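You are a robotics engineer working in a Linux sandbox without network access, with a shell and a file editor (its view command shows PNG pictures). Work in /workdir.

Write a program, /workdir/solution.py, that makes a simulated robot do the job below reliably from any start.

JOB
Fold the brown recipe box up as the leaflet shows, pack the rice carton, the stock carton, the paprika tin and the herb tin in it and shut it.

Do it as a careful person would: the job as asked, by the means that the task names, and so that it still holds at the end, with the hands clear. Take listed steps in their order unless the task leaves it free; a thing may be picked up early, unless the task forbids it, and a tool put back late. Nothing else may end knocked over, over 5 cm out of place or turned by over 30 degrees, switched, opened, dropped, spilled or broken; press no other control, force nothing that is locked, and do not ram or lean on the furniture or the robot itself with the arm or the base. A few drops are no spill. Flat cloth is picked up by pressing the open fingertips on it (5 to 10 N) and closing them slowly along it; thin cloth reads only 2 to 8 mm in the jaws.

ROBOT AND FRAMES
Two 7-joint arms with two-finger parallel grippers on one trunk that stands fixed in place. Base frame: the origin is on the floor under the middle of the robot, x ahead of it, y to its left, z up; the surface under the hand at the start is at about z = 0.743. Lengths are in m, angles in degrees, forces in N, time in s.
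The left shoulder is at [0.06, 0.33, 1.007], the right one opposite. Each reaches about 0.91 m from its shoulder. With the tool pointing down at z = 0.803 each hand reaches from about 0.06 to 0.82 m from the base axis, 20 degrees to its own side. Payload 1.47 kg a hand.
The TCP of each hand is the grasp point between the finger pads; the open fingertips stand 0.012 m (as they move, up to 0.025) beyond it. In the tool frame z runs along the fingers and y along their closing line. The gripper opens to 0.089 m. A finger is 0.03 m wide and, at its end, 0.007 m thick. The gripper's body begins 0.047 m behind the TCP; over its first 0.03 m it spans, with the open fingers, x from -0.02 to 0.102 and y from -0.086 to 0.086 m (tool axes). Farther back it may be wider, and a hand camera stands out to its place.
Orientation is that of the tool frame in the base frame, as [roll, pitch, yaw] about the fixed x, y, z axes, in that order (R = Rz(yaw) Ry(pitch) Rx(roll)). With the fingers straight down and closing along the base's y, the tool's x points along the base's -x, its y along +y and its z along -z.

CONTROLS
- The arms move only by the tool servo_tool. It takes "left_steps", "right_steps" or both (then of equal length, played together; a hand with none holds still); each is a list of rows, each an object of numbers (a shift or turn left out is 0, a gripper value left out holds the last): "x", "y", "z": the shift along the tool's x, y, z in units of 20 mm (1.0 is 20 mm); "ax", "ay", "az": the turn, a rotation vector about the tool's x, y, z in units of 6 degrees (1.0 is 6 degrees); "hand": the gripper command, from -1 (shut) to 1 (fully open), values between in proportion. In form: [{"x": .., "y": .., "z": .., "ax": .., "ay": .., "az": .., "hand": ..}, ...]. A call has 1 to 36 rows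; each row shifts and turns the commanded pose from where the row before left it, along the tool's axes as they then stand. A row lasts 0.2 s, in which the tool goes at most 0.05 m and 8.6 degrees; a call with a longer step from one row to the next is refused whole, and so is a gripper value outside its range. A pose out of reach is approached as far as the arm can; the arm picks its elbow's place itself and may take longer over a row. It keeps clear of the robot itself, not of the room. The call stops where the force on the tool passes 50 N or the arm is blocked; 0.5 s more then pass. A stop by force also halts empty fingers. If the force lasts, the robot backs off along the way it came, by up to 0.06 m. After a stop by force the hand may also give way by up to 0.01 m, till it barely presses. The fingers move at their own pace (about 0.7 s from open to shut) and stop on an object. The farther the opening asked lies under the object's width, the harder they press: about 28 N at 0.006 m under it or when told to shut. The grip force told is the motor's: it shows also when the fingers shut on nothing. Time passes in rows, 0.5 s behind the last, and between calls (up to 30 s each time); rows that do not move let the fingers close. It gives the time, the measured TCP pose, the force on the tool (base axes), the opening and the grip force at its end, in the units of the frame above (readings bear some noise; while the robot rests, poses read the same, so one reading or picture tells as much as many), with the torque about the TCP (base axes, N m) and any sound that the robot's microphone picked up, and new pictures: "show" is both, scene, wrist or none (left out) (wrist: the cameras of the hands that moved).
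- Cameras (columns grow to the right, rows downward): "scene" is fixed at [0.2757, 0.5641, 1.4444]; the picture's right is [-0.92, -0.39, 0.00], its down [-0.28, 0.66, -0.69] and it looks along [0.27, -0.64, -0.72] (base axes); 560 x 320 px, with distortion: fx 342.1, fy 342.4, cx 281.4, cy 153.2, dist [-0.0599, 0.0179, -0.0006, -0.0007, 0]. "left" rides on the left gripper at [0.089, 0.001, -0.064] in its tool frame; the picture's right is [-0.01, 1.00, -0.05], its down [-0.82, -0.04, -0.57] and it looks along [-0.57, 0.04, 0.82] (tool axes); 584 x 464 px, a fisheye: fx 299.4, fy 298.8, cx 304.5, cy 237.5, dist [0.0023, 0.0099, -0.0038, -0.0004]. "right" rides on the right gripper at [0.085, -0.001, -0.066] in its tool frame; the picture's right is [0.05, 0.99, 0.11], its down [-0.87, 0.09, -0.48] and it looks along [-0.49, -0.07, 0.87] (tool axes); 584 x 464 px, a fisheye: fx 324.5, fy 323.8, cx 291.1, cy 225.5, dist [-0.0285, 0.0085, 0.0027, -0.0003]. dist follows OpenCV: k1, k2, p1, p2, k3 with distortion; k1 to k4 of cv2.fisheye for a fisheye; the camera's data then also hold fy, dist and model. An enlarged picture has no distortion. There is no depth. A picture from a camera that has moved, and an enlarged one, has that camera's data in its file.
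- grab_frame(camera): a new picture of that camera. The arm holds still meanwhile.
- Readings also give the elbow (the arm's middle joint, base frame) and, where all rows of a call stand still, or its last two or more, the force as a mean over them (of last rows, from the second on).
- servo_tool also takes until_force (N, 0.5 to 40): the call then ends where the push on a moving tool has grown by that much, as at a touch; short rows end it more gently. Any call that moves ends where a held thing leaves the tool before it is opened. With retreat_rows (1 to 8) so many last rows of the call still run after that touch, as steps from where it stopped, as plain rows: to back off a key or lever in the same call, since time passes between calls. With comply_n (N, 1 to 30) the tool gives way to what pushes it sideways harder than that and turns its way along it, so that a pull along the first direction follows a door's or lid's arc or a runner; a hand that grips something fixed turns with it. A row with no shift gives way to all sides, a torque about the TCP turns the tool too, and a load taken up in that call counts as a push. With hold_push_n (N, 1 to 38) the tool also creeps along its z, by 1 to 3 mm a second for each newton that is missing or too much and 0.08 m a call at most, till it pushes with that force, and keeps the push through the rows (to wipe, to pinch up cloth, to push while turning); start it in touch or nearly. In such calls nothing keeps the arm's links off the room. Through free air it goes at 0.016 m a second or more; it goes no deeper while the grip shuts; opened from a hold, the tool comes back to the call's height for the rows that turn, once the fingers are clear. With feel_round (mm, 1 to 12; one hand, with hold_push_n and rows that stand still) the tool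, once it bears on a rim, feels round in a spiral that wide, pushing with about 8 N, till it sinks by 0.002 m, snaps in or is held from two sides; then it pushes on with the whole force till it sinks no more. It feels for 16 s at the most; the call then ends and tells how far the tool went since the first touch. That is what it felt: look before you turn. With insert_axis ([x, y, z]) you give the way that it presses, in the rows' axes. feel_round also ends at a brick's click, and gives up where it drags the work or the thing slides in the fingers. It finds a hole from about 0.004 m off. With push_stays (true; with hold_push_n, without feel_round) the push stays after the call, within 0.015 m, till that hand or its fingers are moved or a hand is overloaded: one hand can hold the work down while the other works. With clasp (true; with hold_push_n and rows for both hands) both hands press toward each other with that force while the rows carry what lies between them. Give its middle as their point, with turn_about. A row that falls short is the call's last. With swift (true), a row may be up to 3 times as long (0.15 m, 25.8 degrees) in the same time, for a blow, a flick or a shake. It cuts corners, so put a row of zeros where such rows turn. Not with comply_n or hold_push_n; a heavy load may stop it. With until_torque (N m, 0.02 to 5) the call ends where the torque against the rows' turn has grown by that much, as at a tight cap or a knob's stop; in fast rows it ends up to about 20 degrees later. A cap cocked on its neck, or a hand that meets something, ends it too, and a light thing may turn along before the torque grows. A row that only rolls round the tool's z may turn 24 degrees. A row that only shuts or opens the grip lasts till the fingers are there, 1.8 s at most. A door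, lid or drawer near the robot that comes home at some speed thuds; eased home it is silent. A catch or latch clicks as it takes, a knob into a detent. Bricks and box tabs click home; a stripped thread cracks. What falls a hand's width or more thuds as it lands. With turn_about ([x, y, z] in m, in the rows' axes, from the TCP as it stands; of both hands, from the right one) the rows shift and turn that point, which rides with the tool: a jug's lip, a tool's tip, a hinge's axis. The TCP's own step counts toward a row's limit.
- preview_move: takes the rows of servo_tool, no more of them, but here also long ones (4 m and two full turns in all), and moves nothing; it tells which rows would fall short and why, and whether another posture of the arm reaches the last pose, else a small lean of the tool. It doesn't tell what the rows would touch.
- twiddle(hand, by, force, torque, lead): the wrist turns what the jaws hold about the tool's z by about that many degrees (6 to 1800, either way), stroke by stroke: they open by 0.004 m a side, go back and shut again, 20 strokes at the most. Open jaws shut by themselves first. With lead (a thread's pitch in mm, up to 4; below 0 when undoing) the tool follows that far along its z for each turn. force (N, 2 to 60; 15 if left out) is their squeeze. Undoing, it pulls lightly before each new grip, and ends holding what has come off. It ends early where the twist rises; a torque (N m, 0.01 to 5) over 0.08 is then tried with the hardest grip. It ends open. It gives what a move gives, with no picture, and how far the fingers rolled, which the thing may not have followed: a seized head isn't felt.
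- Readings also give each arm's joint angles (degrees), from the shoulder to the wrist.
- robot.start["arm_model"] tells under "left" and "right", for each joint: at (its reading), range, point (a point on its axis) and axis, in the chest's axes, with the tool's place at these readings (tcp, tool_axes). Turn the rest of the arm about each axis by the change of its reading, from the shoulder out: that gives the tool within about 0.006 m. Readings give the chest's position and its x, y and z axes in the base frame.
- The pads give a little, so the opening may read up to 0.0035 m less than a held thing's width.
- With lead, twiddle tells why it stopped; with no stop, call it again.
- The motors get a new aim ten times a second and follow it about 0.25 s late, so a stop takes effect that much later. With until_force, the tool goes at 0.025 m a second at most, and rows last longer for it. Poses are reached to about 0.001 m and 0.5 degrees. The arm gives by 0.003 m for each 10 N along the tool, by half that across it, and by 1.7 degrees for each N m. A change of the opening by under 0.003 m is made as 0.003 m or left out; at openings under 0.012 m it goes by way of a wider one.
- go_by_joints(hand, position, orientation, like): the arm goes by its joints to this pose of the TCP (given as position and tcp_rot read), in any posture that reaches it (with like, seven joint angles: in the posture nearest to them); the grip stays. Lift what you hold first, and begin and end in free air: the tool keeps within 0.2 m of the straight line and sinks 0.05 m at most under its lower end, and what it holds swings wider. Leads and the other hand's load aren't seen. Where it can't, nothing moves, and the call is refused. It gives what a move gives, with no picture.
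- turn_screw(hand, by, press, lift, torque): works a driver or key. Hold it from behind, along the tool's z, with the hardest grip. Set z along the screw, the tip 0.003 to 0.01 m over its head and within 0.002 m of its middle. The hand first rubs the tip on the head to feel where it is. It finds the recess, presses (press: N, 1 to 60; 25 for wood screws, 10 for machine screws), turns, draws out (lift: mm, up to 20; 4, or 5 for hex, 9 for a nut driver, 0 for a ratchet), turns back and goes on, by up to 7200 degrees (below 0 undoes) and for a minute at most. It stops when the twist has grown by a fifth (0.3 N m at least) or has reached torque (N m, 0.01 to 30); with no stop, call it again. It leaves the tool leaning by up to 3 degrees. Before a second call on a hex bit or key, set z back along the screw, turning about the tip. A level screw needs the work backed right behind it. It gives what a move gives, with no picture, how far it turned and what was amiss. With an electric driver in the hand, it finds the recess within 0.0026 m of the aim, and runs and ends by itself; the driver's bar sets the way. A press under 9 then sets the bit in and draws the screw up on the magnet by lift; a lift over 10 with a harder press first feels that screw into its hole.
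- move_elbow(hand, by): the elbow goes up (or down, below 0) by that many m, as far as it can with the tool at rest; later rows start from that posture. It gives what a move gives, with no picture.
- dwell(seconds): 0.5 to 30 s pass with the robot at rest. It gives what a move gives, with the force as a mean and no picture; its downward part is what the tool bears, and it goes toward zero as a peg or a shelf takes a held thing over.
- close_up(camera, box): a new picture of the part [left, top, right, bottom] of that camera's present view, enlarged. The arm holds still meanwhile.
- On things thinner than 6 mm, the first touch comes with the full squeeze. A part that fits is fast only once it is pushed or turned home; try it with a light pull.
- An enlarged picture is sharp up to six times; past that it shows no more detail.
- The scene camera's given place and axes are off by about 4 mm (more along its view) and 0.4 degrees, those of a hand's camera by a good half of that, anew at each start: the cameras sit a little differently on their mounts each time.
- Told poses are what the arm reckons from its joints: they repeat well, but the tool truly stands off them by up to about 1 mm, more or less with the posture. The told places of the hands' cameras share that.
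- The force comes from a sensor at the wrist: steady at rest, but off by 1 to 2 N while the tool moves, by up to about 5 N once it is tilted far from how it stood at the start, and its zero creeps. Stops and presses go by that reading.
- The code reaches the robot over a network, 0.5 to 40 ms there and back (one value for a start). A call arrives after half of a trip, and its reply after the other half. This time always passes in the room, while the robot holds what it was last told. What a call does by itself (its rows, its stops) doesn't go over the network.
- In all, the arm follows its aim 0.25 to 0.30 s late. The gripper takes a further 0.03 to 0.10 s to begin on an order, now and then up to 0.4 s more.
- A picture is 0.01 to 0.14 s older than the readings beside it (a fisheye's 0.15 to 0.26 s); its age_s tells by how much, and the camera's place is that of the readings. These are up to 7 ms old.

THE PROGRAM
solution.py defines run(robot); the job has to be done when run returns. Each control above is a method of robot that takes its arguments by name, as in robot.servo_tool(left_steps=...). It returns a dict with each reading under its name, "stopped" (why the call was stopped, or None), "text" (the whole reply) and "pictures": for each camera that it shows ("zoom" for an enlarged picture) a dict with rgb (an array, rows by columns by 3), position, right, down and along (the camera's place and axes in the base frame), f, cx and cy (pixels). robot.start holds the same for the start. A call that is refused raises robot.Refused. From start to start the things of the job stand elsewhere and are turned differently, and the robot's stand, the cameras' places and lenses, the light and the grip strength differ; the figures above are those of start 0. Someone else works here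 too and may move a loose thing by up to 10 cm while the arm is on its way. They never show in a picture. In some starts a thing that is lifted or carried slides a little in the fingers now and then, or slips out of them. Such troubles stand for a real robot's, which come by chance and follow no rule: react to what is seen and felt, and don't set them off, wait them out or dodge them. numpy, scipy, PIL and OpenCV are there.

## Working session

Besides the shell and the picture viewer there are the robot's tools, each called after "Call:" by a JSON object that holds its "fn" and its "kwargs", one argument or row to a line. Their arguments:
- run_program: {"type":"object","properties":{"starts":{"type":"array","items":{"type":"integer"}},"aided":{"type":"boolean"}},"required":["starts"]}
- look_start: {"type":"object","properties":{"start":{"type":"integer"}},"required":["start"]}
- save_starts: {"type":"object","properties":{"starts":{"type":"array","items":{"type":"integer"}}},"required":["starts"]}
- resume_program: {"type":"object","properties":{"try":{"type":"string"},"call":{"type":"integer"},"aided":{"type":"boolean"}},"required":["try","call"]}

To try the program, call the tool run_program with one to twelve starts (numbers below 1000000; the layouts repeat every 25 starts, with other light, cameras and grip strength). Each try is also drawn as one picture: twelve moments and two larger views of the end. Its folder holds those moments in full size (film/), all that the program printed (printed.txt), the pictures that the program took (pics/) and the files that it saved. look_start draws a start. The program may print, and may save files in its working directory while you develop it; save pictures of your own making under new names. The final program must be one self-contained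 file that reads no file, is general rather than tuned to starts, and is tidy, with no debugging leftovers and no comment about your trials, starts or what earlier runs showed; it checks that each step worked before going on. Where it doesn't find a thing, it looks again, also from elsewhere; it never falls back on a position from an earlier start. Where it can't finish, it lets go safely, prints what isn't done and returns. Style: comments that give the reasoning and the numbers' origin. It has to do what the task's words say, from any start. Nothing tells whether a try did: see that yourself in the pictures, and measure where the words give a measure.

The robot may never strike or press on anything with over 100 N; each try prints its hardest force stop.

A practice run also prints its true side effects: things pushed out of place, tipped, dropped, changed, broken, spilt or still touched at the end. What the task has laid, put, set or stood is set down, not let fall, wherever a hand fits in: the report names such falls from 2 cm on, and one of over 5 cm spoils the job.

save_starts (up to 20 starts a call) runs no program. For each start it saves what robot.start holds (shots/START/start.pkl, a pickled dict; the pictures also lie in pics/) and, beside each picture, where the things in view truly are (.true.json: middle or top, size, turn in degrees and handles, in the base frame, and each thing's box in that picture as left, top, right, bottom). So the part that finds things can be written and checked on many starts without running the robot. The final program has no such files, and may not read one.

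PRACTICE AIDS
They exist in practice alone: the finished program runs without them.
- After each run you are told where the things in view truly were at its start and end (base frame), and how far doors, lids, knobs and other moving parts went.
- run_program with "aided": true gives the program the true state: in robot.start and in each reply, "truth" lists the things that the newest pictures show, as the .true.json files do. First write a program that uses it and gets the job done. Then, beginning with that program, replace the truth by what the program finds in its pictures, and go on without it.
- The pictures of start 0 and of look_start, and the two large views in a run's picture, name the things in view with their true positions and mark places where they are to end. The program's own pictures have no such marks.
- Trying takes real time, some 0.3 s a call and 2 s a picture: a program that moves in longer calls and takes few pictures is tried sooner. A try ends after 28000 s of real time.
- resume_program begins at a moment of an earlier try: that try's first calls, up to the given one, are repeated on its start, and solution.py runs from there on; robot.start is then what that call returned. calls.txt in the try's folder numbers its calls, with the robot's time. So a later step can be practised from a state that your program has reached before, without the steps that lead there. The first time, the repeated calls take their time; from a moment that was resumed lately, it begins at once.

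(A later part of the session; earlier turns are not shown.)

```bash
cd /workdir && cat src/c_vision.py
```

```text
# ---------------------------------------------------------------- seeing

# A hand camera's stated place is off by about 2 mm (more along its view) and 0.2 degrees.
MOUNT_SPREAD = vec(0.002, 0.002, 0.003, 0.004, 0.004, 0.004)
# The map of the table: 3 mm cells over all that the hands can reach.
CELL = 0.003
MAP = np.stack(np.meshgrid(np.arange(0.15, 1.0, CELL), np.arange(-0.66, 0.66, CELL), indexing="ij"), -1)


def at_height(xy, z):
    return np.concatenate([xy, np.full((*np.shape(xy)[:-1], 1), z)], -1)


def cells(points):
    """Map cells of base-frame points, as (column, row) for OpenCV."""
    return np.round((np.asarray(points)[..., :2] - MAP[0, 0]) / CELL).astype(np.int32)[..., ::-1]


def footprint(outlines, margin=0.0):
    """The map cells within a margin of these convex outlines."""
    mask = np.zeros(MAP.shape[:2], np.uint8)
    for outline in outlines:
        cv2.fillConvexPoly(mask, cv2.convexHull(np.ascontiguousarray(cells(outline))), 1)
    return ndimage.distance_transform_edt(mask == 0) * CELL <= margin if mask.any() else mask > 0


class Camera:
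    """What is learnt of a hand camera: the error of its mount, and the table's colour in it."""

    def __init__(self):
        self.mount, self.white = np.zeros(6), np.ones(3)


class View:
    """One picture of a hand's fisheye camera."""

    def __init__(self, picture, camera):
        self.camera, self.rgb = camera, picture["rgb"].astype(np.float32)
        self.stated = np.array(picture["position"]), np.column_stack([picture[k] for k in ("right", "down", "along")])
        self.focal, self.centre = vec(picture["f"], picture["fy"]), vec(picture["cx"], picture["cy"])
        self.distortion = np.polynomial.Polynomial([1.0, *picture["dist"]])
        # The fingers and the lens's rim are black, and the gripper's body fills the lowest rows.
        soft = cv2.blur(self.rgb, (3, 3))
        black = (soft.max(2) < 65) & (np.ptp(soft, axis=2) < 12)
        self.valid = ~ndimage.binary_dilation(ndimage.binary_opening(black, iterations=2), iterations=3)
        self.valid[int(0.82 * len(black)):] = False

    def pose(self, mount=None):
        mount = self.camera.mount if mount is None else mount
        position, axes = self.stated
        return position + axes @ mount[:3], axes @ cv2.Rodrigues(mount[3:])[0]

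    def project(self, points, mount=None):
        position, axes = self.pose(mount)
        local = (points - position) @ axes
        radius = np.linalg.norm(local[..., :2], axis=-1, keepdims=True) + 1e-12
        angle = np.minimum(np.arctan2(radius, local[..., 2:]), 1.5)
        return self.centre + self.focal * local[..., :2] / radius * angle * self.distortion(angle ** 2)

    def rays(self, pixels):
        flat = (pixels - self.centre) / self.focal
        radius = angle = np.linalg.norm(flat, axis=-1, keepdims=True) + 1e-12
        for _ in range(5):
            angle = np.minimum(radius / self.distortion(np.minimum(angle, 1.5) ** 2), 1.5)
        return np.concatenate([flat / radius * np.sin(angle), np.cos(angle)], -1) @ self.pose()[1].T

    def sample(self, image, pixels):
        """The image at these pixels; NaN where the picture shows nothing of the room."""
        image = image.astype(np.float32)
        image[~self.valid] = np.nan
        return cv2.remap(image, pixels.astype(np.float32), None, cv2.INTER_LINEAR, borderValue=[np.nan] * 3)

    def from_above(self, image, z):
        return self.sample(image, self.project(at_height(MAP, z)))

    @property
    def colour(self):
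        """Log colour against the table's: differences of its channels are free of shade and cast."""
        return np.log((self.rgb + 4) / (self.camera.white + 4))


def warmth(colour):
    """Red over blue: 0 on the table, 0.2 and more on brown card."""
    return colour[..., 0] - colour[..., 2]


def fuse(layers):
    """The median of several views' maps. What lies off the table's plane differs and drops out."""
    layers = np.sort(layers, axis=0)
    seen = np.isfinite(layers).sum(0, keepdims=True)
    return sum(np.take_along_axis(layers, np.maximum(i, 0), 0)[0] for i in ((seen - 1) // 2, seen // 2)) / 2


def balance(views, z):
    """The table is the brightest large surface before the robot; its colour serves as white."""
    before = (np.abs(MAP[..., 0] - 0.6) < 0.2) & (np.abs(MAP[..., 1]) < 0.38)
    for camera in {view.camera for view in views}:
        bright = []
        for view in (view for view in views if view.camera is camera):
            rgb = view.from_above(view.rgb, z)[before]
            low, high = np.nanpercentile(rgb[:, 1], (72, 92))
            bright.append(np.median(rgb[(rgb[:, 1] >= low) & (rgb[:, 1] <= high)], axis=0))
        camera.white = np.mean(bright, axis=0)


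def hits(panels, eye, rays):
    """How far each ray goes before it meets the card; the panels are convex slabs."""
    first = np.full(len(rays), np.inf)
    for outline, normal in panels.values():
        sides = unit(np.cross(np.roll(outline, -1, 0) - outline, normal))
        planes = np.vstack([sides, normal, -normal])
        face = (outline[0] - eye) @ normal
        room = np.r_[np.sum((outline - eye) * sides, 1), CARD / 2 + face, CARD / 2 - face]
        slope = rays @ planes.T + 1e-12
        enter = np.where(slope < 0, room / slope, 0).max(1)
        leave = np.where(slope > 0, room / slope, np.inf).min(1)
        first = np.where(enter < leave, np.minimum(first, enter), first)
    return first


def card_edges(box):
    """Both ends of every edge of both faces of every panel."""
    return np.concatenate([np.stack([outline, np.roll(outline, -1, 0)], 1) + side * normal
                           for outline, normal in box.panels().values() for side in (-CARD / 2, CARD / 2)])


class Outline:
    """Points on the box's expected silhouette in a view, each paired with the place within
    reach where the picture turns from card to table."""

    def __init__(self, view, box, reach):
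        self.view, eye, panels, edges = view, view.pose()[0], box.panels(), card_edges(box)
        counts = np.ceil(np.linalg.norm(edges[:, 1] - edges[:, 0], axis=1) / 0.006).astype(int)
        edge = np.tile(np.repeat(np.arange(len(edges)), counts), 2)
        share = np.tile(np.concatenate([(np.arange(n) + 0.5) / n for n in counts]), 2)[:, None]
        along = edges[edge, 1] - edges[edge, 0]
        points = edges[edge, 0] + share * along
        pixels = view.project(points)
        normals = unit(view.project(points + 0.01 * along) - pixels + 1e-9)[:, ::-1] * (1, -1)
        normals[len(edge) // 2:] *= -1
        keep = np.isfinite(view.sample(view.rgb[..., 0], pixels[None])[0])
        for gap in (0.15, 2.0, 5.0):
            keep[keep] = np.isinf(hits(panels, eye, view.rays((pixels + gap * normals)[keep])))
        self.expected = np.count_nonzero(keep)
        metres = np.linalg.norm(points - eye, axis=1) / view.focal[0]
        offsets = np.full(len(edge), np.nan)
        if self.expected:
            offsets[keep] = self._search(pixels[keep], normals[keep], reach / metres[keep])
        found = np.isfinite(offsets)
        self.edge, self.share, self.normals, self.metres = edge[found], share[found], normals[found], metres[found]
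        self.targets = (pixels + offsets[:, None] * normals)[found]

    def _search(self, pixels, normals, reach):
        """Colour tells the card's edge from a shadow's; the blue channel then places it finely."""
        steps = np.arange(-reach.max() - 6, reach.max() + 6, 0.5)
        lines = pixels[:, None] + steps[:, None] * normals[:, None]
        card = self.view.sample(np.clip(cv2.blur(warmth(self.view.colour), (2, 2)), 0.02, 0.25), lines)
        drop = np.nan_to_num(ndimage.correlate1d(card, np.r_[[1] * 7, 0, 0, 0, [-1] * 7] / 7, axis=1))
        distance = np.abs(steps) / (reach[:, None] + 1)
        best = np.argmax(drop * (1 - 0.3 * distance) * (distance < 1), axis=1)
        rise = np.nan_to_num(np.gradient(self.view.sample(self.view.rgb[..., 2], lines), axis=1))
        rise = np.maximum(rise, 0) ** 3 * (np.abs(steps - steps[best, None]) <= 2.5) + 1e-9
        return np.where(drop[np.arange(len(best)), best] > 0.07, rise @ steps / rise.sum(1), np.nan)

    def errors(self, edges, mount=None):
        """In metres, across the silhouette."""
        points = edges[self.edge, 0] * (1 - self.share) + edges[self.edge, 1] * self.share
        return np.sum((self.view.project(points, mount) - self.targets) * self.normals, 1) * self.metres


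def fit_box(views, box, folds=(), reaches=(0.025, 0.012, 0.005, 0.003), height_doubt=None):
    """Moves the box, and turns the named folds, until its silhouette lies on the pictures'.
    With a height_doubt (m), its size, the table's height and the cameras' mounts are fitted too.
    Gives the box and the share of its silhouette that agrees within 2 mm."""
    survey = height_doubt is not None
    cameras = list({view.camera: None for view in views}) * survey
    start = np.r_[box.origin[:2], box.heading, [box.folds.get(name, 0.0) for name in folds]]
    spread = np.r_[0.01, 0.01, 5.0, [5.0] * len(folds)]
    if survey:
        start = np.concatenate([start, [box.origin[2], *box.size], *(camera.mount for camera in cameras)])
        spread = np.concatenate([spread, [height_doubt, 0.01, 0.01, 0.01], *[MOUNT_SPREAD / 4] * len(cameras)])

    def unpack(values):
        (x, y, heading), angles, rest = np.split(values, (3, 3 + len(folds)))
        z, *size = rest[:4] if survey else (box.origin[2], *box.size)
        mounts = dict(zip(cameras, rest[4:].reshape(-1, 6)))
        return Box((x, y, z), heading, size, {**box.folds, **dict(zip(folds, angles))}), mounts

    def errors(change):
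        trial, mounts = unpack(start + change * spread)
        edges = card_edges(trial)
        return np.concatenate([outline.errors(edges, mounts.get(outline.view.camera)) for outline in outlines])

    change, fitted = np.zeros(len(start)), box
    for reach in reaches:
        outlines = [Outline(view, fitted, reach) for view in views]
        change = optimize.least_squares(lambda c: np.r_[errors(c) / (reach / 3), c], change,
                                        loss="cauchy", max_nfev=15, ftol=1e-4).x
        fitted, mounts = unpack(start + change * spread)
        for camera, mount in mounts.items():
            camera.mount = mount
    return fitted, np.count_nonzero(np.abs(errors(change)) < 0.002) / max(40, sum(o.expected for o in outlines))


def search_box(views, box, headings):
    """The place and heading at which the panels that lie flat best cover the card in the map."""
    card = np.nan_to_num(np.clip(fuse([view.from_above(warmth(view.colour), box.origin[2]) for view in views])
                                 / 0.1 - 1, -1, 1))
    middle, best = MAP[len(MAP) // 2, MAP.shape[1] // 2], (-np.inf, None)
    for heading in headings:
        panels = Box((*middle, 0), heading, box.size, box.folds).panels().values()
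        outlines = [outline for outline, _ in panels if outline[:, 2].max() < 1.2 * box.height]
        inside = footprint(outlines)
        around = footprint(outlines, 0.04) & ~inside
        score = cv2.filter2D(card, -1, inside / inside.sum() - around / around.sum(), borderType=cv2.BORDER_CONSTANT)
        if score.max() > best[0]:
            place = MAP[np.unravel_index(score.argmax(), score.shape)]
            best = score.max(), Box((*place, box.origin[2]), heading, box.size, box.folds)
    return best[1]


class Table:
    """The clear part of the table: its front and side edges and the foot of the leaflet's board,
    each as (direction toward the inside, place along that direction)."""

    def __init__(self, views, z, covered):
        """covered: the map cells of the box and the goods, whose edges are not the table's."""
        colour = cv2.GaussianBlur(fuse([view.from_above(view.colour, z) for view in views]), (3, 3), 0)
        colour[covered] = np.nan
        bare = cv2.blur(np.float32(np.abs(np.diff(colour, axis=2)).max(2) < 0.06), (5, 5)) > 0.25

        def edge_finder(image):
            """Finds the straight line along which the image most often rises toward the inside."""
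            slope = np.nan_to_num(np.stack(np.gradient(image), -1))
            sharp = bare & (np.linalg.norm(slope, axis=2) > 0.015)

            def edge(inward, near, far):
                way = vec(cos(inward), sin(inward))
                votes, places = np.histogram(MAP[sharp] @ way, np.arange(near, far, 0.001),
                                             weights=np.clip(slope[sharp] @ way, -0.08, 0.08))
                votes = ndimage.gaussian_filter1d(votes, 2)
                return votes.max(), inward, places[votes.argmax()] + 0.0005
            return edge

        # The table is brighter than the floor and the cupboards, and warmer than white paper.
        rim, foot = edge_finder(colour[..., 2]), edge_finder(2 * np.minimum(warmth(colour), 0.02))
        edges = max(((rim(a, 0.21, 0.52), rim(a + 90, -0.55, -0.2), rim(a - 90, -0.55, -0.2))
                     for a in np.arange(-20, 20, 0.2)), key=lambda found: sum(edge[0] for edge in found))
        _, self.heading, self.front = edges[0]
        leaflet = max(foot(self.heading + a, -self.front - 0.7, -self.front - 0.44) for a in range(168, 193))
        self.edges = [(vec(cos(inward), sin(inward)), place) for _, inward, place in (*edges, leaflet)]

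    def depth(self, points, edges=slice(None)):
        """How far points lie inside the nearest of these edges."""
        return np.min([points[..., :2] @ way - place for way, place in self.edges[edges]], axis=0)


# The goods are told by their print: tests on log(red / green) and log(blue / green).
PRINTS = {
    "rice carton": lambda red, blue: (blue > 0.25) & (red < -0.1),
    "stock carton": lambda red, blue: (blue < -0.38) & (red > -0.1) & (red < -0.5 * blue),
    "paprika tin": lambda red, blue: (red > 0.38) & (np.abs(blue) < 0.9 * red),
    "herb tin": lambda red, blue: (red < -0.2) & (blue < 0.0),
}
# Blur rounds a patch's corners by about three pixels, which is this much on the table.
ROUNDING = 0.003


class Item:
    """A carton (a block) or a tin (a drum). Its size is (length, width, height); at heading 0
    the length lies along x."""

    def __init__(self, name, foot, heading, size):
        self.name, self.foot, self.heading, self.size = name, np.array(foot, float), heading, np.array(size, float)
        self.round = name.endswith("tin")

    def moved(self, foot, heading):
        return Item(self.name, foot, heading, self.size)

    def outline(self, share_of_height=0.0):
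        angles = np.arange(0, 360, 10)
        shape = np.c_[cos(angles), sin(angles)] if self.round else vec((1, 1), (-1, 1), (-1, -1), (1, -1))
        return self.foot + at_height(shape / 2, share_of_height) * self.size @ turn(UP, self.heading).T

    def printed(self):
        """Points that span the coloured part, less ROUNDING on every side: all of a carton, the
        label inside a tin's rim."""
        size = self.size * (0.955 if self.round else 1) - 2 * ROUNDING
        core = Item(self.name, self.foot + UP * (self.size[2] if self.round else ROUNDING), self.heading, size)
        return core.outline() if self.round else np.vstack([core.outline(1.0), core.outline()])


def print_mask(view, name):
    red, green, blue = np.moveaxis(view.colour, 2, 0)
    return ndimage.binary_opening(PRINTS[name](red - green, blue - green), np.ones((2, 2))) & view.valid


class Patch:
    """An item's coloured patch in a view, as how far it reaches (m) in each of 24 directions."""

    WAYS = np.array([cos(np.arange(0, 360, 15)), sin(np.arange(0, 360, 15))])

    def __init__(self, view, item):
        self.eye, self.in_view = view.pose()[0], np.zeros(24, bool)
        self.toward = item.foot + UP * item.size[2] - self.eye
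        self.across = np.linalg.svd(self.toward[None])[2][1:].T @ self.WAYS
        labels, _ = ndimage.label(ndimage.binary_closing(print_mask(view, item.name), iterations=3))
        pixels = np.argwhere(labels)
        near = pixels[np.linalg.norm(np.cross(view.rays(pixels[:, ::-1]), self.toward), axis=1) < 0.035]
        if len(near) < 25:
            return
        patch = labels == np.bincount(labels[tuple(near.T)]).argmax()
        # Glare whitens glossy print, so the item may reach as far as the glare that touches the patch.
        glare = ndimage.binary_dilation(patch, iterations=60, mask=view.rgb.max(2) > 250)
        spans, with_glare = (self.spans(view.rays(np.argwhere(mask)[:, ::-1])) for mask in (patch, glare))
        self.in_view = ndimage.binary_erosion(view.valid, iterations=5)[patch][spans.argmax(0)]
        # Blur washes out the outermost pixel.
        pixel = np.linalg.norm(self.toward) / view.focal[0]
        self.least, self.most = spans.max(0) + pixel, with_glare.max(0) + pixel

    def spans(self, rays):
        return rays @ self.across * (self.toward @ self.toward / (rays @ self.toward))[:, None]

    def errors(self, points):
        spans = self.spans(points - self.eye).max(0) + ROUNDING
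        return (spans - 0.9 * np.clip(spans, self.least, self.most) - 0.1 * self.least)[self.in_view]


def fit_item(views, item, size_spread):
    """Fits an item to its patches: in every view and every direction, the patch reaches as far
    as the item's farthest corner. None if it is not seen there."""
    patches = [patch for patch in (Patch(view, item) for view in views) if patch.in_view.any()]
    if sum(patch.in_view.sum() for patch in patches) < 16:
        return None
    start, spread = np.r_[item.foot[:2], item.heading, item.size], np.r_[0.05, 0.05, 200, [size_spread] * 3]

    def build(values):
        x, y, heading, length, width, height = values
        return Item(item.name, (x, y, item.foot[2]), heading, np.abs((length, length if item.round else width, height)))

    def errors(values):
        points = build(values).printed()
        return np.concatenate([patch.errors(points) for patch in patches])

    best = min((optimize.least_squares(lambda v: np.r_[errors(v) / 0.0015, (v - start) / spread],
                                       start + (0, 0, turned, 0, 0, 0), x_scale=spread, loss="soft_l1")
                for turned in ((0,) if item.round else (0, 60, -60))), key=lambda result: result.cost)
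    found = build(best.x)
    if found.size[1] > found.size[0]:
        found = Item(item.name, found.foot, found.heading + 90, found.size[[1, 0, 2]])
    return found if np.median(np.abs(errors(best.x))) < 0.002 and found.size.min() > 0.015 else None


def search_item(views, name, z):
    """Looks for an item all over the map. Its top shows at one place in every view."""
    layers = np.array([view.from_above(print_mask(view, name), z + 0.028) for view in views])
    votes = ndimage.gaussian_filter(np.nansum(layers, 0) / (np.isfinite(layers).sum(0) + 1), 0.012 / CELL)
    if votes.max() < 0.04:
        return None
    place = MAP[np.unravel_index(votes.argmax(), votes.shape)]
    return fit_item(views, Item(name, (*place, z), 0.0, (0.07, 0.045, 0.03)), 0.03)
```

```bash
cd /workdir && sed -n 1,290p src/f_fold.py
```

```text
# ---------------------------------------------------------------- laying the blank out

# Card cannot be lifted off a table. Its front wall is slid this far over the edge, which
# leaves the floor 20 mm and more inside it.
OVERHANG = 0.038
# The pinching and holding hands have most room and reach with the box this far ahead.
WORK_X = 0.48


def work_places(bench):
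    """The blank square to the table's edge and overhanging it, and the place for the later folds."""
    box, table = bench.box, bench.table
    ahead = vec(cos(table.heading), sin(table.heading), 0)
    x = (table.front + box.width / 2 + box.height - OVERHANG) / ahead[0]
    leftward = np.cross(UP, ahead)
    off_middle = (table.depth(vec(x, 0), slice(2, 3)) - table.depth(vec(x, 0), slice(1, 2))) / 2
    at_edge = vec(x, 0, bench.level) + leftward * np.clip(off_middle, -0.04, 0.04)
    return box.moved(at_edge, table.heading), box.moved(at_edge + ahead * max(0.0, WORK_X - x), table.heading)


def on_the_way(bench, goal, share):
    """The blank part of the way to a goal. It turns about the middle of its whole outline, and
    gives way toward the robot where it would touch the leaflet."""
    box = bench.box
    middle = vec(0, box.width / 2, 0)
    heading = box.heading + share * wrap(goal.heading - box.heading)
    place = (1 - share) * (box.origin + box.axes @ middle) + share * (goal.origin + goal.axes @ middle)
    origin = place - turn(UP, heading - 90) @ middle
    room = bench.table.depth(np.vstack(box.moved(origin, heading).outlines()), slice(3, 4)).min()
    return box.moved(origin + vec(*bench.table.edges[3][0], 0) * max(0.0, 0.01 * sin(180 * share) - room), heading)


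def clear_the_way(bench):
    """Sets aside the goods that the blank would sweep, or that lie where a hand comes in low:
    up to 9 cm beyond the side flaps' ends."""
    at_edge, later = work_places(bench)
    outlines = sum((on_the_way(bench, at_edge, share).outlines() for share in np.linspace(0, 1, 30)), [])
    length, width, height = later.size
    outlines.append(np.array([box.at(hand, length / 2 + out, back, 0) for box in (at_edge, later) for hand in HANDS
                              for out, back in ((2 * height + 0.08, -0.11), (2 * height + 0.08, 0.01),
                                                (2 * height + 0.01, width / 2 + 0.045), (0, width / 2 + 0.045))]))
    for name, item in list(bench.items.items()):
        if (footprint(outlines, 0.004) & footprint([item.outline()])).any():
            set_aside(bench, name, footprint(outlines, 0.012))


def slide(bench, goal):
    """Two fingertips press on the blank, left and right of its middle, and carry it along:
    rubber grips card better than the table does."""
    arms, box = bench.arms, bench.box
    angle = wrap(goal.heading - box.heading)
    middle = box.at("left", 0, 0.02, 0)
    pair = box.moved(middle, -angle / 2)
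    bench.go({hand: pair.pose(hand, pair.at(hand, 0.118, 0, CARD + 0.004), spin=35) for hand in HANDS}, 0.05)
    for hand in HANDS:
        bench.press_down(hand, 14, 0.015)
    # The arms and the rubber give, so the card lags by some millimetres.
    shift = goal.at("left", 0, 0.02, 0) - middle
    shift += unit(shift + 1e-9) * min(0.004, np.linalg.norm(shift))
    angle += np.clip(angle, -1.5, 1.5)
    shares = sweep(0, 1, min(0.2, 0.012 / (np.linalg.norm(shift) + 0.002 * abs(angle))))
    arms.play({hand: [arms.aim[hand].turned(middle, UP, share * angle).moved(share * shift) for share in shares]
               for hand in HANDS})
    arms.play({hand: [arms.aim[hand].moved(UP * 0.02)] for hand in HANDS})
    bench.box = goal


def look_down(bench):
    """Finds the flat blank, whichever way it is turned."""
    x, y, _ = bench.box.at("left", 0, 0.04, 0)
    bench.go({hand: bench.overhead(hand, x - 0.07, 0.15 - SIDE[hand] * y, 20).moved(-UP * 0.08) for hand in HANDS})
    return bench.locate(HANDS)


def lay_out(bench):
    clear_the_way(bench)
    goal = work_places(bench)[0]
    for _ in range(10):
        box = look_down(bench)
        angle, (across, ahead, _) = abs(wrap(goal.heading - box.heading)), (box.origin - goal.origin) @ goal.axes
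        if angle < 1.5 and abs(across) < 0.01 and abs(ahead) < 0.004:
            return
        # The two hands keep clear of each other over a turn of 50 degrees.
        slide(bench, on_the_way(bench, goal, 1 / np.ceil(angle / 50 + 1e-6)))
    raise Trouble("the flat box does not slide to the table's edge")


# ---------------------------------------------------------------- front and back walls

# A crease keeps about half of the angle that it is bent to, and a tenth more after 20 s of
# holding. The flat ears stop the front and back walls at 135 degrees, so these stay near 73.
SET_TIME = 22
LEAST_WALL = 67


def raise_back_wall(bench, hand):
    """A press on the overhanging front wall tips the blank up like a seesaw. The hand goes under
    the lid's wing, the other holds the floor down, and lid and back wall swing over together."""
    arms, box, other = bench.arms, bench.box, OTHER[hand]
    length, width, height = box.size
    radius, outside = height + 0.6 * width, box.way(hand, 0.06, 0, 0)

    def under(angle):
        # Nearly level fingers, 40 mm in from the wing's end: the wing's own crease is weak.
        tip = box.at(hand, length / 2 - 0.051 + 0.85 * height, width / 2 + radius * cos(angle), radius * sin(angle))
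        # The wrist trails toward the robot while the wing is far away.
        trail = np.interp(angle, (28, 75), (16, 0))
        pose = box.pose(hand, tip, (72 * cos(trail), -72 * sin(trail)), 100 + trail)
        return pose.backed(box.way(hand, 0, -sin(angle), cos(angle)))

    if box.folds.get("back", 0) < 40:
        overhang = -bench.table.depth(box.at(other, 0.03, -width / 2 - height, 0), slice(1))
        bench.go({other: bench.hover(other, 0.03, -width / 2 - height + 0.009 - FINGER_WIDTH / 2, (0, 0), 0),
                  hand: under(28).moved(outside)}, 0.07)
        # The finger overlaps the card by 9 mm and turns that lever by 30 degrees.
        arms.shift(other, -UP * (0.006 + (overhang - 0.009) * 0.58), step=0.003)
        if arms.force(other)[2] < 0.8:
            return
        arms.move(hand, under(28))
        arms.shift(other, UP * 0.034, step=0.005)
    else:
        bench.go({hand: under(28).moved(outside)})
        arms.move(hand, under(28))
    # The holding hand leans back, out of the lid's way, and comes down on the still tilted floor.
    bench.go({other: bench.hover(other, 0.03, -0.034, (0, -46), 25, 0.025)}, 0.05)
    arms.shift(other, -UP * 0.024, step=0.008)
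    bench.press_down(other, 32, 0.025)
    arms.move(hand, *[under(angle) for angle in sweep(28, 138, 7)])
    arms.wait(SET_TIME)
    arms.move(hand, *[under(angle) for angle in sweep(138, 62, 8)], under(62).moved(outside))
    box.folds["back"] = 74


def raise_front_wall(bench, extra, hand="right"):
    """The narrow side of the leaning fingers is a ramp under the overhanging edge, and carries
    the wall up and over. The other hand holds the floor right behind, so the box does not turn."""
    arms, box, other = bench.arms, bench.box, OTHER[hand]
    _, width, height = box.size

    def below(angle):
        radius = np.interp(angle, (60, 110), (height, height - 0.012))
        beyond = np.interp(angle, (0, 60, 110), (0.030, 0.016, 0.0))
        pose = box.pose(hand, box.at(hand, 0.024, -width / 2 - radius * cos(angle) - CARD / 2 * sin(angle),
                                     CARD / 2 + radius * sin(angle) - CARD / 2 * cos(angle)), (0, -28), 180)
        return pose.moved(pose.axes @ vec(-FINGER_WIDTH / 2, 0, beyond))

    first, away = max(0.0, box.folds.get("front", 0) - 10), -box.axes[:, 1]
    bench.go({other: bench.hover(other, 0.015, 0.015, (25, 0), 270), hand: below(first).moved(away * 0.02)})
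    bench.press_down(other, 30, 0.02)
    arms.move(hand, below(first), step=0.005)
    over = [below(angle).moved(-away * extra * angle / 132) for angle in sweep(first, 132, 8)]
    arms.move(hand, *over)
    arms.wait(SET_TIME)
    arms.move(hand, *over[:-5:-1], over[-4].moved(away * 0.055), step=0.01)
    box.folds["front"] = 72


def raise_walls(bench):
    for attempt in range(3):
        if bench.box.folds.get("back", 0) < LEAST_WALL:
            raise_back_wall(bench, "left" if bench.box.heading > 0 else "right")
            bench.look(folds=("back", "lid"))
    for attempt in range(3):
        if bench.box.folds.get("front", 0) < LEAST_WALL <= bench.box.folds["back"]:
            raise_front_wall(bench, 0.003 + 0.005 * attempt)
            bench.look(folds=WALLS)
    if min(bench.box.folds.get(wall, 0) for wall in ("front", "back")) < LEAST_WALL - 4:
        raise Trouble("the front and back walls do not stay up")


# ---------------------------------------------------------------- the ears

def hold_front_wall(bench, hand):
    """Pinches the front wall, which sets it upright, takes the box to its place and holds it down."""
    arms, box, goal = bench.arms, bench.box, work_places(bench)[1]

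    def pinch(box):
        return box.pose(hand, box.at(hand, box.length / 2 - 0.06, -box.width / 2, box.height - 0.03), spin=270)

    bench.go({hand: pinch(box).moved(box.way(hand, 0, -0.01, 0)).opened(0.05)})
    arms.move(hand, pinch(box).opened(0.02), pinch(box))
    arms.wait(0.4)
    if not 0.0015 < arms.measured(hand).opening < 0.008:
        raise Trouble("the front wall is not between the fingers")
    arms.move(hand, pinch(goal), step=0.01)
    bench.press_down(hand, 10, 0.012)
    bench.box = goal


def let_go(bench, hand):
    """Takes the weight off a pinch before opening it, so that the hand does not lurch down."""
    arms = bench.arms
    arms.shift(hand, UP * np.clip(arms.measured(hand).p[2] - arms.aim[hand].p[2], 0, 0.008))
    arms.move(hand, arms.aim[hand].opened(0.045))


def fold_ear(bench, hand, wall, top, seconds):
    """Shut fingers, leaning outward over the flat side flap, push an ear round and into the box."""
    arms, box = bench.arms, bench.box
    end, tilt = (1, box.folds["back"] - 2) if wall == "back" else (-1, 90)
    up, inward = box.way(hand, 0, end * cos(tilt), sin(tilt)), box.way(hand, 0, -end * sin(tilt), cos(tilt))
    out = box.way(hand, 1, 0, 0)
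    crease = box.at(hand, box.length / 2 - 0.0035, end * box.width / 2, CARD / 2) + 0.5 * box.height * up

    def behind(angle):
        tip = crease + (box.width / 2 - 0.0215) * (out * cos(angle) + inward * sin(angle))
        pose = box.pose(hand, tip, (52, -12) if wall == "back" else (48, 0), 90)
        return pose.backed(inward * cos(angle) - out * sin(angle), CARD / 2)

    bench.go({hand: behind(-20).moved(out * 0.05)}, 0.05)
    arms.move(hand, *[behind(angle) for angle in sweep(-35, top, 15)])
    arms.wait(seconds)
    arms.move(hand, *[behind(angle) for angle in sweep(top, 50, 20)], behind(50).moved(out * 0.05))
    box.folds[f"{hand} {wall} ear"] = 87


def fold_ears(bench):
    """The front ears can be bent far enough to stay square at once. The back ones meet the floor
    sooner, because their wall leans, and are held for a while instead."""
    for hand in ("right", "left"):
        leaning = bench.box.folds["front"]
        hold_front_wall(bench, OTHER[hand])
        bench.box.folds["front"] = 90
        bench.look([hand])
        fold_ear(bench, hand, "front", 162, 1)
        fold_ear(bench, hand, "back", 148, 15)
        let_go(bench, OTHER[hand])
        bench.box.folds["front"] = leaning
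        bench.look(folds=WALLS)


# ---------------------------------------------------------------- the side walls

# The microphone sticks out 57 mm behind the fingers. To keep it off the lid and its wings, a
# hand leans forward by this much, or works this far in front of the back wall.
OFF_LID = (0, -8)
BEFORE_LID = 0.088


def nudge_back_wall(bench, hand):
    """Folding the ears has pushed the back wall over; it is pulled forward again by an ear."""
    box = bench.box

    def on_ear(angle, opening):
        tip = box.at(hand, box.length / 2 - 0.002, box.width / 2 - 0.06 * cos(50 - angle), 0.06 * sin(50 - angle) - 0.018)
        return box.pose(hand, tip, OFF_LID, opening=opening)

    bench.go({hand: on_ear(0, 0.03)})
    bench.arms.move(hand, on_ear(0, 0.0))
    bench.arms.move(hand, *[on_ear(angle, 0.0) for angle in (7, 14, 21, 15, 9)], step=0.004)
    bench.arms.move(hand, on_ear(9, 0.03))


def clamp_ears(bench, hand):
    """One pinch takes the raised ends of both ears of a side. Pushing them down pulls both walls
    upright, by a degree for each 1.1 mm. The side wall only rolls in between walls that are just
    short of upright, so the pinch is taken as high as is needed for 86 degrees and ends on the floor."""
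    arms, box = bench.arms, bench.box
    angles = box.folds["front"], box.folds["back"]
    drop = (box.width / 2 - 0.005) * np.radians(min(85 - np.mean(angles), 87 - max(angles)))

    def on_ears(height, opening):
        return box.pose(hand, box.at(hand, box.length / 2 - 0.0035, 0, CARD + height), OFF_LID, 0, opening).backed(-UP)

    bench.go({hand: on_ears(drop, 0.036)})
    arms.move(hand, on_ears(drop, 0.0))
    if not 0.0015 < arms.measured(hand).opening < 0.008:
        raise Trouble("the ears are not between the fingers")
    arms.move(hand, on_ears(-0.009, 0.0), step=0.003)
    box.folds.update(front=85, back=85)


def beneath_side(box, hand, angle):
    """Shut fingers behind the side flap as it stands up; they come upright as it does."""
    leaning = np.clip((88 - angle) / 45, 0, 1)
    radius = box.height + 0.007 + np.interp(angle, (20, 60), (box.height - 0.013, 0.45 * box.height))
    tip = box.at(hand, box.length / 2 + radius * cos(angle) + FINGER_END * (1 - leaning),
                 (0.0235 - box.width / 2) * leaning + (box.width / 2 - BEFORE_LID) * (1 - leaning),
                 CARD / 2 + radius * sin(angle))
    pose = box.pose(hand, tip, (48 * leaning, 0), 90 * leaning)
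    return pose.backed(box.way(hand, -sin(angle), 0, cos(angle)), CARD / 2)


def on_inner_wall(box, hand, angle, distance):
    """A point of the inner wall's back as it rolls over; the 7 mm top strip takes most of the
    first 90 degrees."""
    out, top = box.way(hand, 1, 0, 0), min(0.85 * angle, 90)
    return (box.at(hand, box.length / 2, box.width / 2 - BEFORE_LID, CARD / 2 + box.height)
            + 0.007 * (UP * cos(top) - out * sin(top)) + distance * (UP * cos(angle) - out * sin(angle))
            + CARD / 2 * (out * cos(angle) + UP * sin(angle)))
```

```bash
cd /workdir && sed -n 290,530p src/f_fold.py; cat dv.py; cat dev/w.py
```

```text
            + CARD / 2 * (out * cos(angle) + UP * sin(angle)))


def stand_side_up(bench, hand):
    """The other hand lifts the box by what it holds, this one goes under the side flap, and the
    box is set down again. Shut fingers raise the flap and bend it over the ears. False if the
    box slid in the fingers or the flap was missed."""
    arms, box, other = bench.arms, bench.box, OTHER[hand]
    out, low, upright_zero = box.way(hand, 1, 0, 0), beneath_side(box, hand, 14), arms.zero[hand]
    bench.go({hand: low.moved(out * 0.035 + UP * 0.02)})
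    level = arms.measured(other).opened(0.0)
    tilted = level.turned(box.at(other, box.length / 2, 0, 0), box.axes[:, 1], SIDE[other] * 4)
    arms.move(other, tilted.moved(UP * 0.02), step=0.005)
    arms.move(hand, low.moved(out * 0.025), low)
    arms.move(other, level, until_force=4)
    if arms.measured(other).p[2] > level.p[2] + 0.004 or arms.measured(other).opening < 0.0015:
        arms.shift(hand, out * 0.035)
        return False
    bench.press_down(other, 10, 0.012)
    arms.zero[hand] = upright_zero
    arms.move(hand, *[beneath_side(box, hand, angle) for angle in sweep(14, 90, 6)],
              *[box.pose(hand, on_inner_wall(box, hand, angle, np.interp(angle, (40, 80), (0.47 * box.height, 0.042)))
                         + out * FINGER_END * np.interp(angle, (20, 45), (2, 1))) for angle in sweep(0, 80, 8)])
    # The bent flap pushes back with about 2 N.
    return np.linalg.norm(arms.force(hand)) > 0.9


def roll_side_in(bench, hand):
    """The fingers open astride the wall: the inner pad swings the inner wall down, and the outer
    one closes in once it is below the wall's top."""
    arms, box = bench.arms, bench.box
    out, hinge = box.way(hand, 1, 0, 0), box.at(hand, box.length / 2, 0, 0)

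    def astride(angle):
        pad = on_inner_wall(box, hand, angle, np.interp(angle, (80, 115, 150), (0.036, 0.039, box.height - 0.0085)))
        pad = pad + UP * FINGER_END * max(0, cos(angle))
        opening = (hinge - pad) @ out + CARD / 2 + np.interp(angle, (105, 125), (0.013, 0.0))
        return box.pose(hand, pad + out * opening / 2, opening=opening)

    arms.move(hand, astride(80), step=0.004)
    for first, last in ((80, 105), (105, 160)):
        arms.move(hand, *[astride(angle) for angle in sweep(first, last, 6)])
        if np.linalg.norm(arms.force(hand)) > 15:
            raise Trouble(f"the {hand} inner wall jams")
    # The tabs scrape along the floor over the last 20 degrees; a lift of 6 mm eases them.
    arms.move(hand, *[astride(angle).moved(UP * 0.0003 * (angle - 160)) for angle in sweep(160, 180, 4)])
    arms.move(hand, arms.aim[hand].opened(0.0))
    for _ in range(15):
        # Three layers of card, and the wall stays hooked.
        if arms.measured(hand).opening < 0.0105:
            break
        arms.shift(hand, UP * np.clip(arms.force(hand)[2] / 2500, -0.002, 0.002))
        arms.wait(0.6)
    if not 0.0075 < arms.measured(hand).opening < 0.0115:
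        raise Trouble(f"the {hand} inner wall does not close on its ears")
    bench.press_down(hand, 8, 0.02)
    box.folds.update({f"{hand} {panel}": 90 for panel in ("outer", "top", "inner", "front ear", "back ear")})


def seat_tabs(bench, hand):
    """Presses on the inner wall's top, harder and harder, until its two tabs click into the floor."""
    arms, box = bench.arms, bench.box
    bench.go({hand: box.pose(hand, box.at(hand, box.length / 2 - 0.007, box.width / 2 - BEFORE_LID + 0.008,
                                          box.height + 0.012))}, 0.09)
    clicks = arms.heard.count("click") + 2
    for newtons in (25, 33, 40):
        if arms.heard.count("click") < clicks:
            bench.press_down(hand, newtons, 0.024)
    # Tabs that went in earlier do not click again; a wall that stands on its tabs is 3 mm too high.
    seated = arms.heard.count("click") >= clicks or arms.measured(hand).tip[2] - bench.level < box.height + CARD + 0.001
    arms.shift(hand, UP * 0.04)
    if not seated:
        raise Trouble(f"the tabs of the {hand} side wall are not in their slots")


def hold_side_wall(bench, hand):
    box = bench.box
    pinch = box.pose(hand, box.at(hand, box.length / 2 - 0.0035, box.width / 2 - BEFORE_LID, 0.025))
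    bench.go({hand: pinch.opened(0.04)})
    bench.arms.move(hand, pinch)
    bench.press_down(hand, 8, 0.012)


def fold_sides(bench):
    """For the right wall the box is held by its left ears, for the left wall by the right wall."""
    nudge_back_wall(bench, "left")
    for hand, hold in (("right", clamp_ears), ("left", hold_side_wall)):
        for attempt in range(5):
            if attempt or hand == "right":
                bench.look(folds=WALLS)
                hold(bench, OTHER[hand])
            bench.look([hand], spin=270 if hand == "right" or attempt else 0)
            if stand_side_up(bench, hand):
                break
            let_go(bench, OTHER[hand])
        else:
            raise Trouble(f"the {hand} side flap does not come up")
        roll_side_in(bench, hand)
        let_go(bench, "left")
    seat_tabs(bench, "left")
    let_go(bench, "right")
    seat_tabs(bench, "right")
    bench.look(folds=WALLS)


# ---------------------------------------------------------------- the lid

WINGS = ("left wing", "right wing")


def fold_wing(bench, hand, top):
    """The other hand pinches the tuck flap from above, which steadies the lid and holds the box
    down. This one, nearly level, pushes the wing round and squeezes it against the lid."""
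    arms, box, other = bench.arms, bench.box, OTHER[hand]
    length, width, height = box.size
    forward, out = box.way(hand, 0, -1, 0), box.way(hand, 1, 0, 0)
    back = width / 2 + height * cos(box.folds["back"])
    crease = box.at(hand, length / 2 - 0.0112, back, height + 0.6 * width)

    def at(angle, astride=True):
        pad = (crease + 0.66 * height * (out * cos(angle) + forward * sin(angle))
               + CARD / 2 * (out * sin(angle) - forward * cos(angle))
               - forward * FINGER_END * np.interp(angle, (50, 90), (1, 0)))
        opening = astride * ((pad - crease) @ forward + CARD / 2 + np.interp(angle, (100, 125), (0.012, 0.0)))
        pose = box.pose(hand, pad - forward * opening / 2, (78, 0), 90, opening)
        return pose.moved(-pose.axes[:, 0] * FINGER_WIDTH / 2)

    pinch = box.pose(other, box.at(hand, 0.02, back, 1.9 * height + width - 0.028), (25, 0), 90)
    around = pinch.moved(-forward * 0.008).opened(0.06)
    bench.go({hand: at(-35, False).moved(out * 0.04), other: around}, 2 * height + width + 0.025)
    arms.move(other, around.opened(0.012), pinch)
    if arms.measured(other).opening < 0.0015:
        raise Trouble("the tuck flap is not between the fingers")
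    bench.press_down(other, 14, 0.014)
    arms.move(hand, *[at(angle, False) for angle in sweep(-45, 85, 10)])
    arms.move(hand, at(85), step=0.005)
    arms.move(hand, *[at(angle) for angle in sweep(85, top, 8)])
    arms.wait(0.6)
    arms.move(hand, *[at(angle) for angle in sweep(top, 60, 10)], at(60).moved(out * 0.06))
    arms.press(other, -UP, 1, 0.012, 0.008)
    arms.move(other, pinch.opened(0.012), around)
    arms.move(other, around.moved(UP * 0.06), around.moved(UP * 0.06 - out * 0.12 + forward * 0.12))
    box.folds[hand + " wing"] = 93


def fold_wings(bench):
    for hand in ("right", "left"):
        bench.look(folds=WALLS + WINGS)
        fold_wing(bench, hand, 171)


def tuck_in(bench, hand):
    """The hand pulls the lid down by its tuck flap, and the wings slide in. It bends the tuck
    down over the front wall and carries its tip up and over that wall, as the lid rises again.
    The other hand then presses the lid home. One of the two always holds the box down, for the
    goods creep into the tuck's way when it slides."""
    arms, box, other = bench.arms, bench.box, OTHER[hand]
    length, width, height = box.size
    lid, tuck = width - CARD, 0.9 * height
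    # A push near the holding hand does not turn the box.
    near = length / 2 - 0.07

    def from_hinge(out, forward, up):
        return box.at(other, out, width / 2 - forward, CARD / 2 + height + up)

    def finger(forward, up, lean=0, out=near):
        return box.pose(hand, from_hinge(out, forward + FINGER_WIDTH / 2, up), (0, -lean))

    def on_tuck(rise):
        # The top of the upright lid is only within reach of a hand that leans toward the robot.
        radius = lid + tuck - 0.018
        return finger(radius * cos(rise) - FINGER_WIDTH * np.interp(rise, (0, 25), (0.5, 1)),
                      radius * sin(rise) + CARD / 2, np.interp(rise, (60, 95), (0, 18)), near * (rise < 48) * (1 - rise / 48))

    def on_lid(rise):
        tip = from_hinge(length / 2 - 0.028, 0.7 * lid * cos(rise) - FINGER_WIDTH / 2, 0.7 * lid * sin(rise))
        return box.pose(other, tip, (45, 0), 180).backed(-UP)

    on_wall = box.pose(other, box.at(other, length / 2 + 0.002, 0, height + 0.004), (45, 0), 180, 0.012)
    first = max(55, 101 - box.folds["lid"])
    bench.go({other: on_wall.moved(box.way(other, 0.1, 0, 0.03)), hand: on_tuck(first).moved(box.way(hand, 0.15, -0.15 * sin(first), 0))})
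    arms.move(other, on_wall, step=0.02)
    bench.press_down(other, 26, 0.022)
    # A pressing arm also pushes away from its shoulder; 5 mm back cancels that.
    arms.shift(other, box.way(other, 0, -0.005, 0))
    arms.move(hand, on_tuck(first).moved(box.way(hand, 0.15, 0, 0)), *[on_tuck(rise) for rise in sweep(first + 5, 48, 5)])
    if np.linalg.norm(arms.force(hand)) > 3.2:
        raise Trouble("a wing of the lid has landed on a side wall")
    arms.move(hand, *[on_tuck(rise) for rise in sweep(48, 4, 4)])
    # The finger goes down past the tuck's tip and takes it along up, leaning so that it does not slip off.
    past = lid + tuck * cos(max(45, box.folds.get("tuck", 0) + 10))
    arms.move(hand, finger(past + 0.005, 0.002, 7), finger(past, -0.8 * tuck, 7), step=0.005)
    arms.move(hand, finger(past - 0.002, -0.4 * tuck, 5), finger(past - 0.15 * tuck, 0.005), step=0.003)
    arms.move(hand, finger(width - 0.02, 0.005), finger(width - 0.009, 0.003, 10), step=0.005)
    bench.press_down(hand, 14, 0.015)
    arms.play({hand: [arms.aim[hand].moved(box.way(hand, 0, -0.002, 0))],
               other: [on_wall.moved(box.way(other, 0.005, 0, 0.08)), on_lid(45)]})
    # At this rise the tuck's tip is 16 mm deep behind the wall.
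    inside = np.degrees(np.arcsin((tuck - 0.016) / lid))
    arms.move(other, *[on_lid(rise) for rise in sweep(45, inside, 4)], step=0.007)
    arms.move(hand, finger(width - 0.008, 0.003, 10), finger(width + 0.02, 0.006, 10), step=0.007)
    arms.move(other, *[on_lid(rise) for rise in sweep(inside, -7, 4)], until_force=12)
    arms.wait(3)
    rise = np.degrees(np.arcsin((arms.measured(other).p[2] - on_lid(0).p[2]) / (0.7 * lid)))
    arms.shift(other, UP * 0.02, step=0.005)
    return rise < 3


# The lid is shut, held ajar by something under its tuck, or has sprung up with the tuck outside.
SHUT, AJAR, SPRUNG = ({"lid": lid, "tuck": tuck} for lid, tuck in ((91, 88), (80, 98), (55, 50)))


def lid_state(bench):
    """The one of the three states whose silhouette fits the pictures best."""
    bench.box.folds.update(SHUT, front=90, back=90)
    box = bench.look()
    state = max((SHUT, AJAR, SPRUNG), key=lambda folds: fit_box(
        bench.latest, Box(box.origin, box.heading, box.size, {**box.folds, **folds}))[1])
    box.folds.update(state)
    return state


def shut_lid(bench):
    hand = "left" if bench.look(folds=WALLS + WINGS).origin[1] > 0 else "right"
    for _ in range(3):
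        felt_level = tuck_in(bench, hand)
        if lid_state(bench) is not SPRUNG:
            if felt_level:
                return
            raise Trouble("the lid's flaps stand on something inside")
    raise Trouble("the tuck flap does not go in")


"""dv.py first last [try call [pre]] -> dev solution.py"""
import sys,glob,py_compile
a=sys.argv[1:]; s=''.join(open(f).read() for f in sorted(glob.glob('src/*.py')))+open('dev/w.py').read()
st=open(f'runs/{a[2]}/state_{a[3]}.pkl','rb').read() if len(a)>2 else None
s+=f'FIRST,LAST,N0,PRE,STATE={a[0]},{a[1]},{a[3] if st else 0},{a[4] if len(a)>4 else None!r},{st!r}\n'
open('solution.py','w').write(s); py_compile.compile('solution.py',doraise=True)


# ---- dev wrapper: logs to dev.txt, makes no calls of its own
import pickle, time, traceback
np.set_printoptions(precision=1, suppress=True, linewidth=250)
def say(*a):
    with open('dev.txt','a') as o: print(f'[{LOG.n} {LOG.t:.0f}s]',*a,file=o)
class Log:
    def __init__(s,r): s.r=r; s.n=N0; s.start=r.start; s.Refused=r.Refused; s.t=0; s.T={}; s.fresh={}
    def __getattr__(s,k):
        f=getattr(s.r,k)
        def g(*a,**kw):
            s.n+=1; r=f(*a,**kw); s.t=r.get('time_s',s.t)
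            if k!='grab_frame': s.fresh={}
            for t in (r.get('truth') or []) if r.get('pictures') else []: s.T[t['name']]=s.fresh[t['name']]=t
            with open('log.pkl','ab') as o: pickle.dump((s.n,k,kw,{x:v for x,v in r.items() if x!='pictures'}),o)
            if k=='servo_tool':
                ex=[l for l in r['text'].split('\n') if l and not l.startswith(('time','left_','right_','chest','left joints','right joints')) and 'as was asked' not in l]
                if ex: say('   #',str(ex)[:200])
            return r
        return g
def short(n): return n.replace('brown recipe box ','').replace('wall top','top').replace(' wall','').replace(' flap','')
def compare(b,tag):
    T=LOG.fresh; t=T.get('brown recipe box'); F={short(k):v['now'] for k,v in T.items() if 'now' in v}
    ab=lambda k:''.join(w[0] for w in k.split()) if ' ' in k else k
    say(tag,'at',b.origin[:2]*1000,'%.1f'%b.heading,'err',t and ((b.origin-t['centre'])[:2]*1000,round(wrap(b.heading-t['yaw']-90),1),t['tilt']),
        ' '.join(f'{ab(k)}={v:.0f}'+(f'({b.folds[k]-v:+.0f})' if k in b.folds else '') for k,v in sorted(F.items()) if abs(v)>1.5))
def hook(owner,name,after=None,save=False):
    f=owner[name] if isinstance(owner,dict) else getattr(owner,name)
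    def g(*a,**k):
        if not after: say('>',name,*[x for x in a[1:] if isinstance(x,(str,int,float))])
        if save:
            b=a[0]; st={x:v for x,v in vars(b).items() if x not in('robot','arms','latest')},{x:v for x,v in vars(b.arms).items() if x not in('robot','reply')}
            with contextlib.suppress(Exception): pickle.dump(flat(st),open(f'state_{LOG.n}.pkl','wb'))
        r=f(*a,**k)
        try: after and after(r,*a,**k)
        except Exception as e: say('hook',repr(e))
        return r
    g.__name__=name
    owner.__setitem__(name,g) if isinstance(owner,dict) else setattr(owner,name,g)
def flat(x):
    if type(x) in(list,tuple): return type(x)(map(flat,x))
    if type(x) is dict: return {k:flat(v) for k,v in x.items()}
    if type(x).__name__ in('Pose','Box','Item','Table','Camera','Grasp'): return {'__c':type(x).__name__,**flat(vars(x))}
    return x
def unflat(x):
    if type(x) in(list,tuple): return type(x)(map(unflat,x))
    if type(x) is dict:
        d={k:unflat(v) for k,v in x.items()}
        if '__c' not in d: return d
        c=globals()[d.pop('__c')]; o=c.__new__(c); vars(o).update(d); return o
    return x
def item_seen(r,views,item,*a,**k):
    t=LOG.fresh.get(item.name) or LOG.T.get(item.name)
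    say('  item',item.name,r and (r.foot[:2]*1000,r.size*1000),'err',r and t and ((r.foot-t['centre'])[:2]*1000,0 if r.round else round(wrap(r.heading-t['yaw']-90,180)),(r.size-np.array(t['size'])[[1,0,2]])*1000))
def snap(bench,tag=''):
    b=bench.box; c=SCENE; P=b.origin+UP*0.07-c['position']; z=P@c['along']; u,v=c['cx']+c['f']*(P@c['right'])/z,c['cy']+c['f']*(P@c['down'])/z; r=0.12*c['f']/z
    T={t['name']:t for t in LOG.close_up(camera='scene',box=[int(x) for x in (max(0,u-r*1.7),max(0,v-r),min(560,u+r*1.7),min(320,v+r))]).get('truth') or []}
    f=lambda v:' '.join('%.0f'%x for x in v); t=T.get('brown recipe box'); A=bench.arms
    say(tag,' '.join(f"{h[0].upper()} {f((A.measured(h).tip-b.origin)@b.axes*1000)} F {np.array(A.reply[h+'_force'])@b.axes}" for h in HANDS),
        t and ((np.array(t['centre'])-b.origin)@b.axes*1000,round(wrap(t['yaw']+90-b.heading)),t['tilt']),
        ' '.join(f"{short(k)[:4]}={v['now']:.0f}" for k,v in sorted(T.items()) if short(k) in WATCH),
        ' '.join(f"{k[:2]} {f(((np.array(v['centre'])-t['centre'])@turn(UP,t['yaw'])*1000)[:2])}" for k,v in sorted(T.items()) if k in PRINTS and t))
WATCH=('lid','tuck','front','back')
def split(bench,n):
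    """from now on, long calls are cut into pieces with a picture after each"""
    global SCENE
    SCENE={k:np.array(v) for k,v in LOG.grab_frame(camera='scene')['pictures']['scene'].items() if k in('position','along','right','down','f','cx','cy')}
    play=Arms.play
    def cut(s,paths,step=ROW_SHIFT,**o):
        if step>0.007 or o: return play(s,paths,step,**o)
        F=s.fill(paths,step)
        for i in range(1,len(F['left']),n):
            play(s,{h:p[i:i+n] for h,p in F.items()}); snap(bench)
    Arms.play=cut
_run=run
def run(robot):
    global LOG,STEPS
    LOG=Log(robot); G=globals()
    hook(G,'fit_box',lambda r,*a,**k:compare(r[0],'  fit %d %.2f'%(len(a[0]),r[1])))
    hook(G,'fit_item',item_seen)
    for n in HOOKS.split():
        if n in G: hook(G,n,save=True)
    STEPS=tuple((n,G.get(f.__name__,f)) for n,f in STEPS)[FIRST:LAST+1]
    if STATE:
        init=Bench.__init__
        def again(s,r):
            init(s,r); a,b=unflat(pickle.loads(STATE)); vars(s).update(a); vars(s.arms).update(b)
        Bench.__init__=again
    if PRE: STEPS=(('pre',lambda bench:exec(PRE,G,{'bench':bench})),)+STEPS
    try: _run(LOG)
    except Exception: print(traceback.format_exc()[-700:])
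    LOG.grab_frame(camera='scene'); say('end',{short(k):round(v['now']) for k,v in LOG.fresh.items() if 'now' in v})
HOOKS='lay_out raise_walls fold_ears fold_sides pack fold_wings slide raise_back_wall raise_front_wall hold_front_wall fold_ear nudge_back_wall clamp_ears stand_side_up roll_side_in seat_tabs pack_item pick carry shove set_aside fold_wing shut_lid tuck_in set_down'
```

```bash
cd /workdir && ls runs/051_start201/ | grep state | tail -8; python dv.py 7 6 051_start201 333 "print(tuck_in(bench,'left')); print(lid_state(bench))"
```

```text
state_34.pkl
state_358.pkl
state_382.pkl
state_41.pkl
state_51.pkl
state_61.pkl
state_80.pkl
state_94.pkl
```

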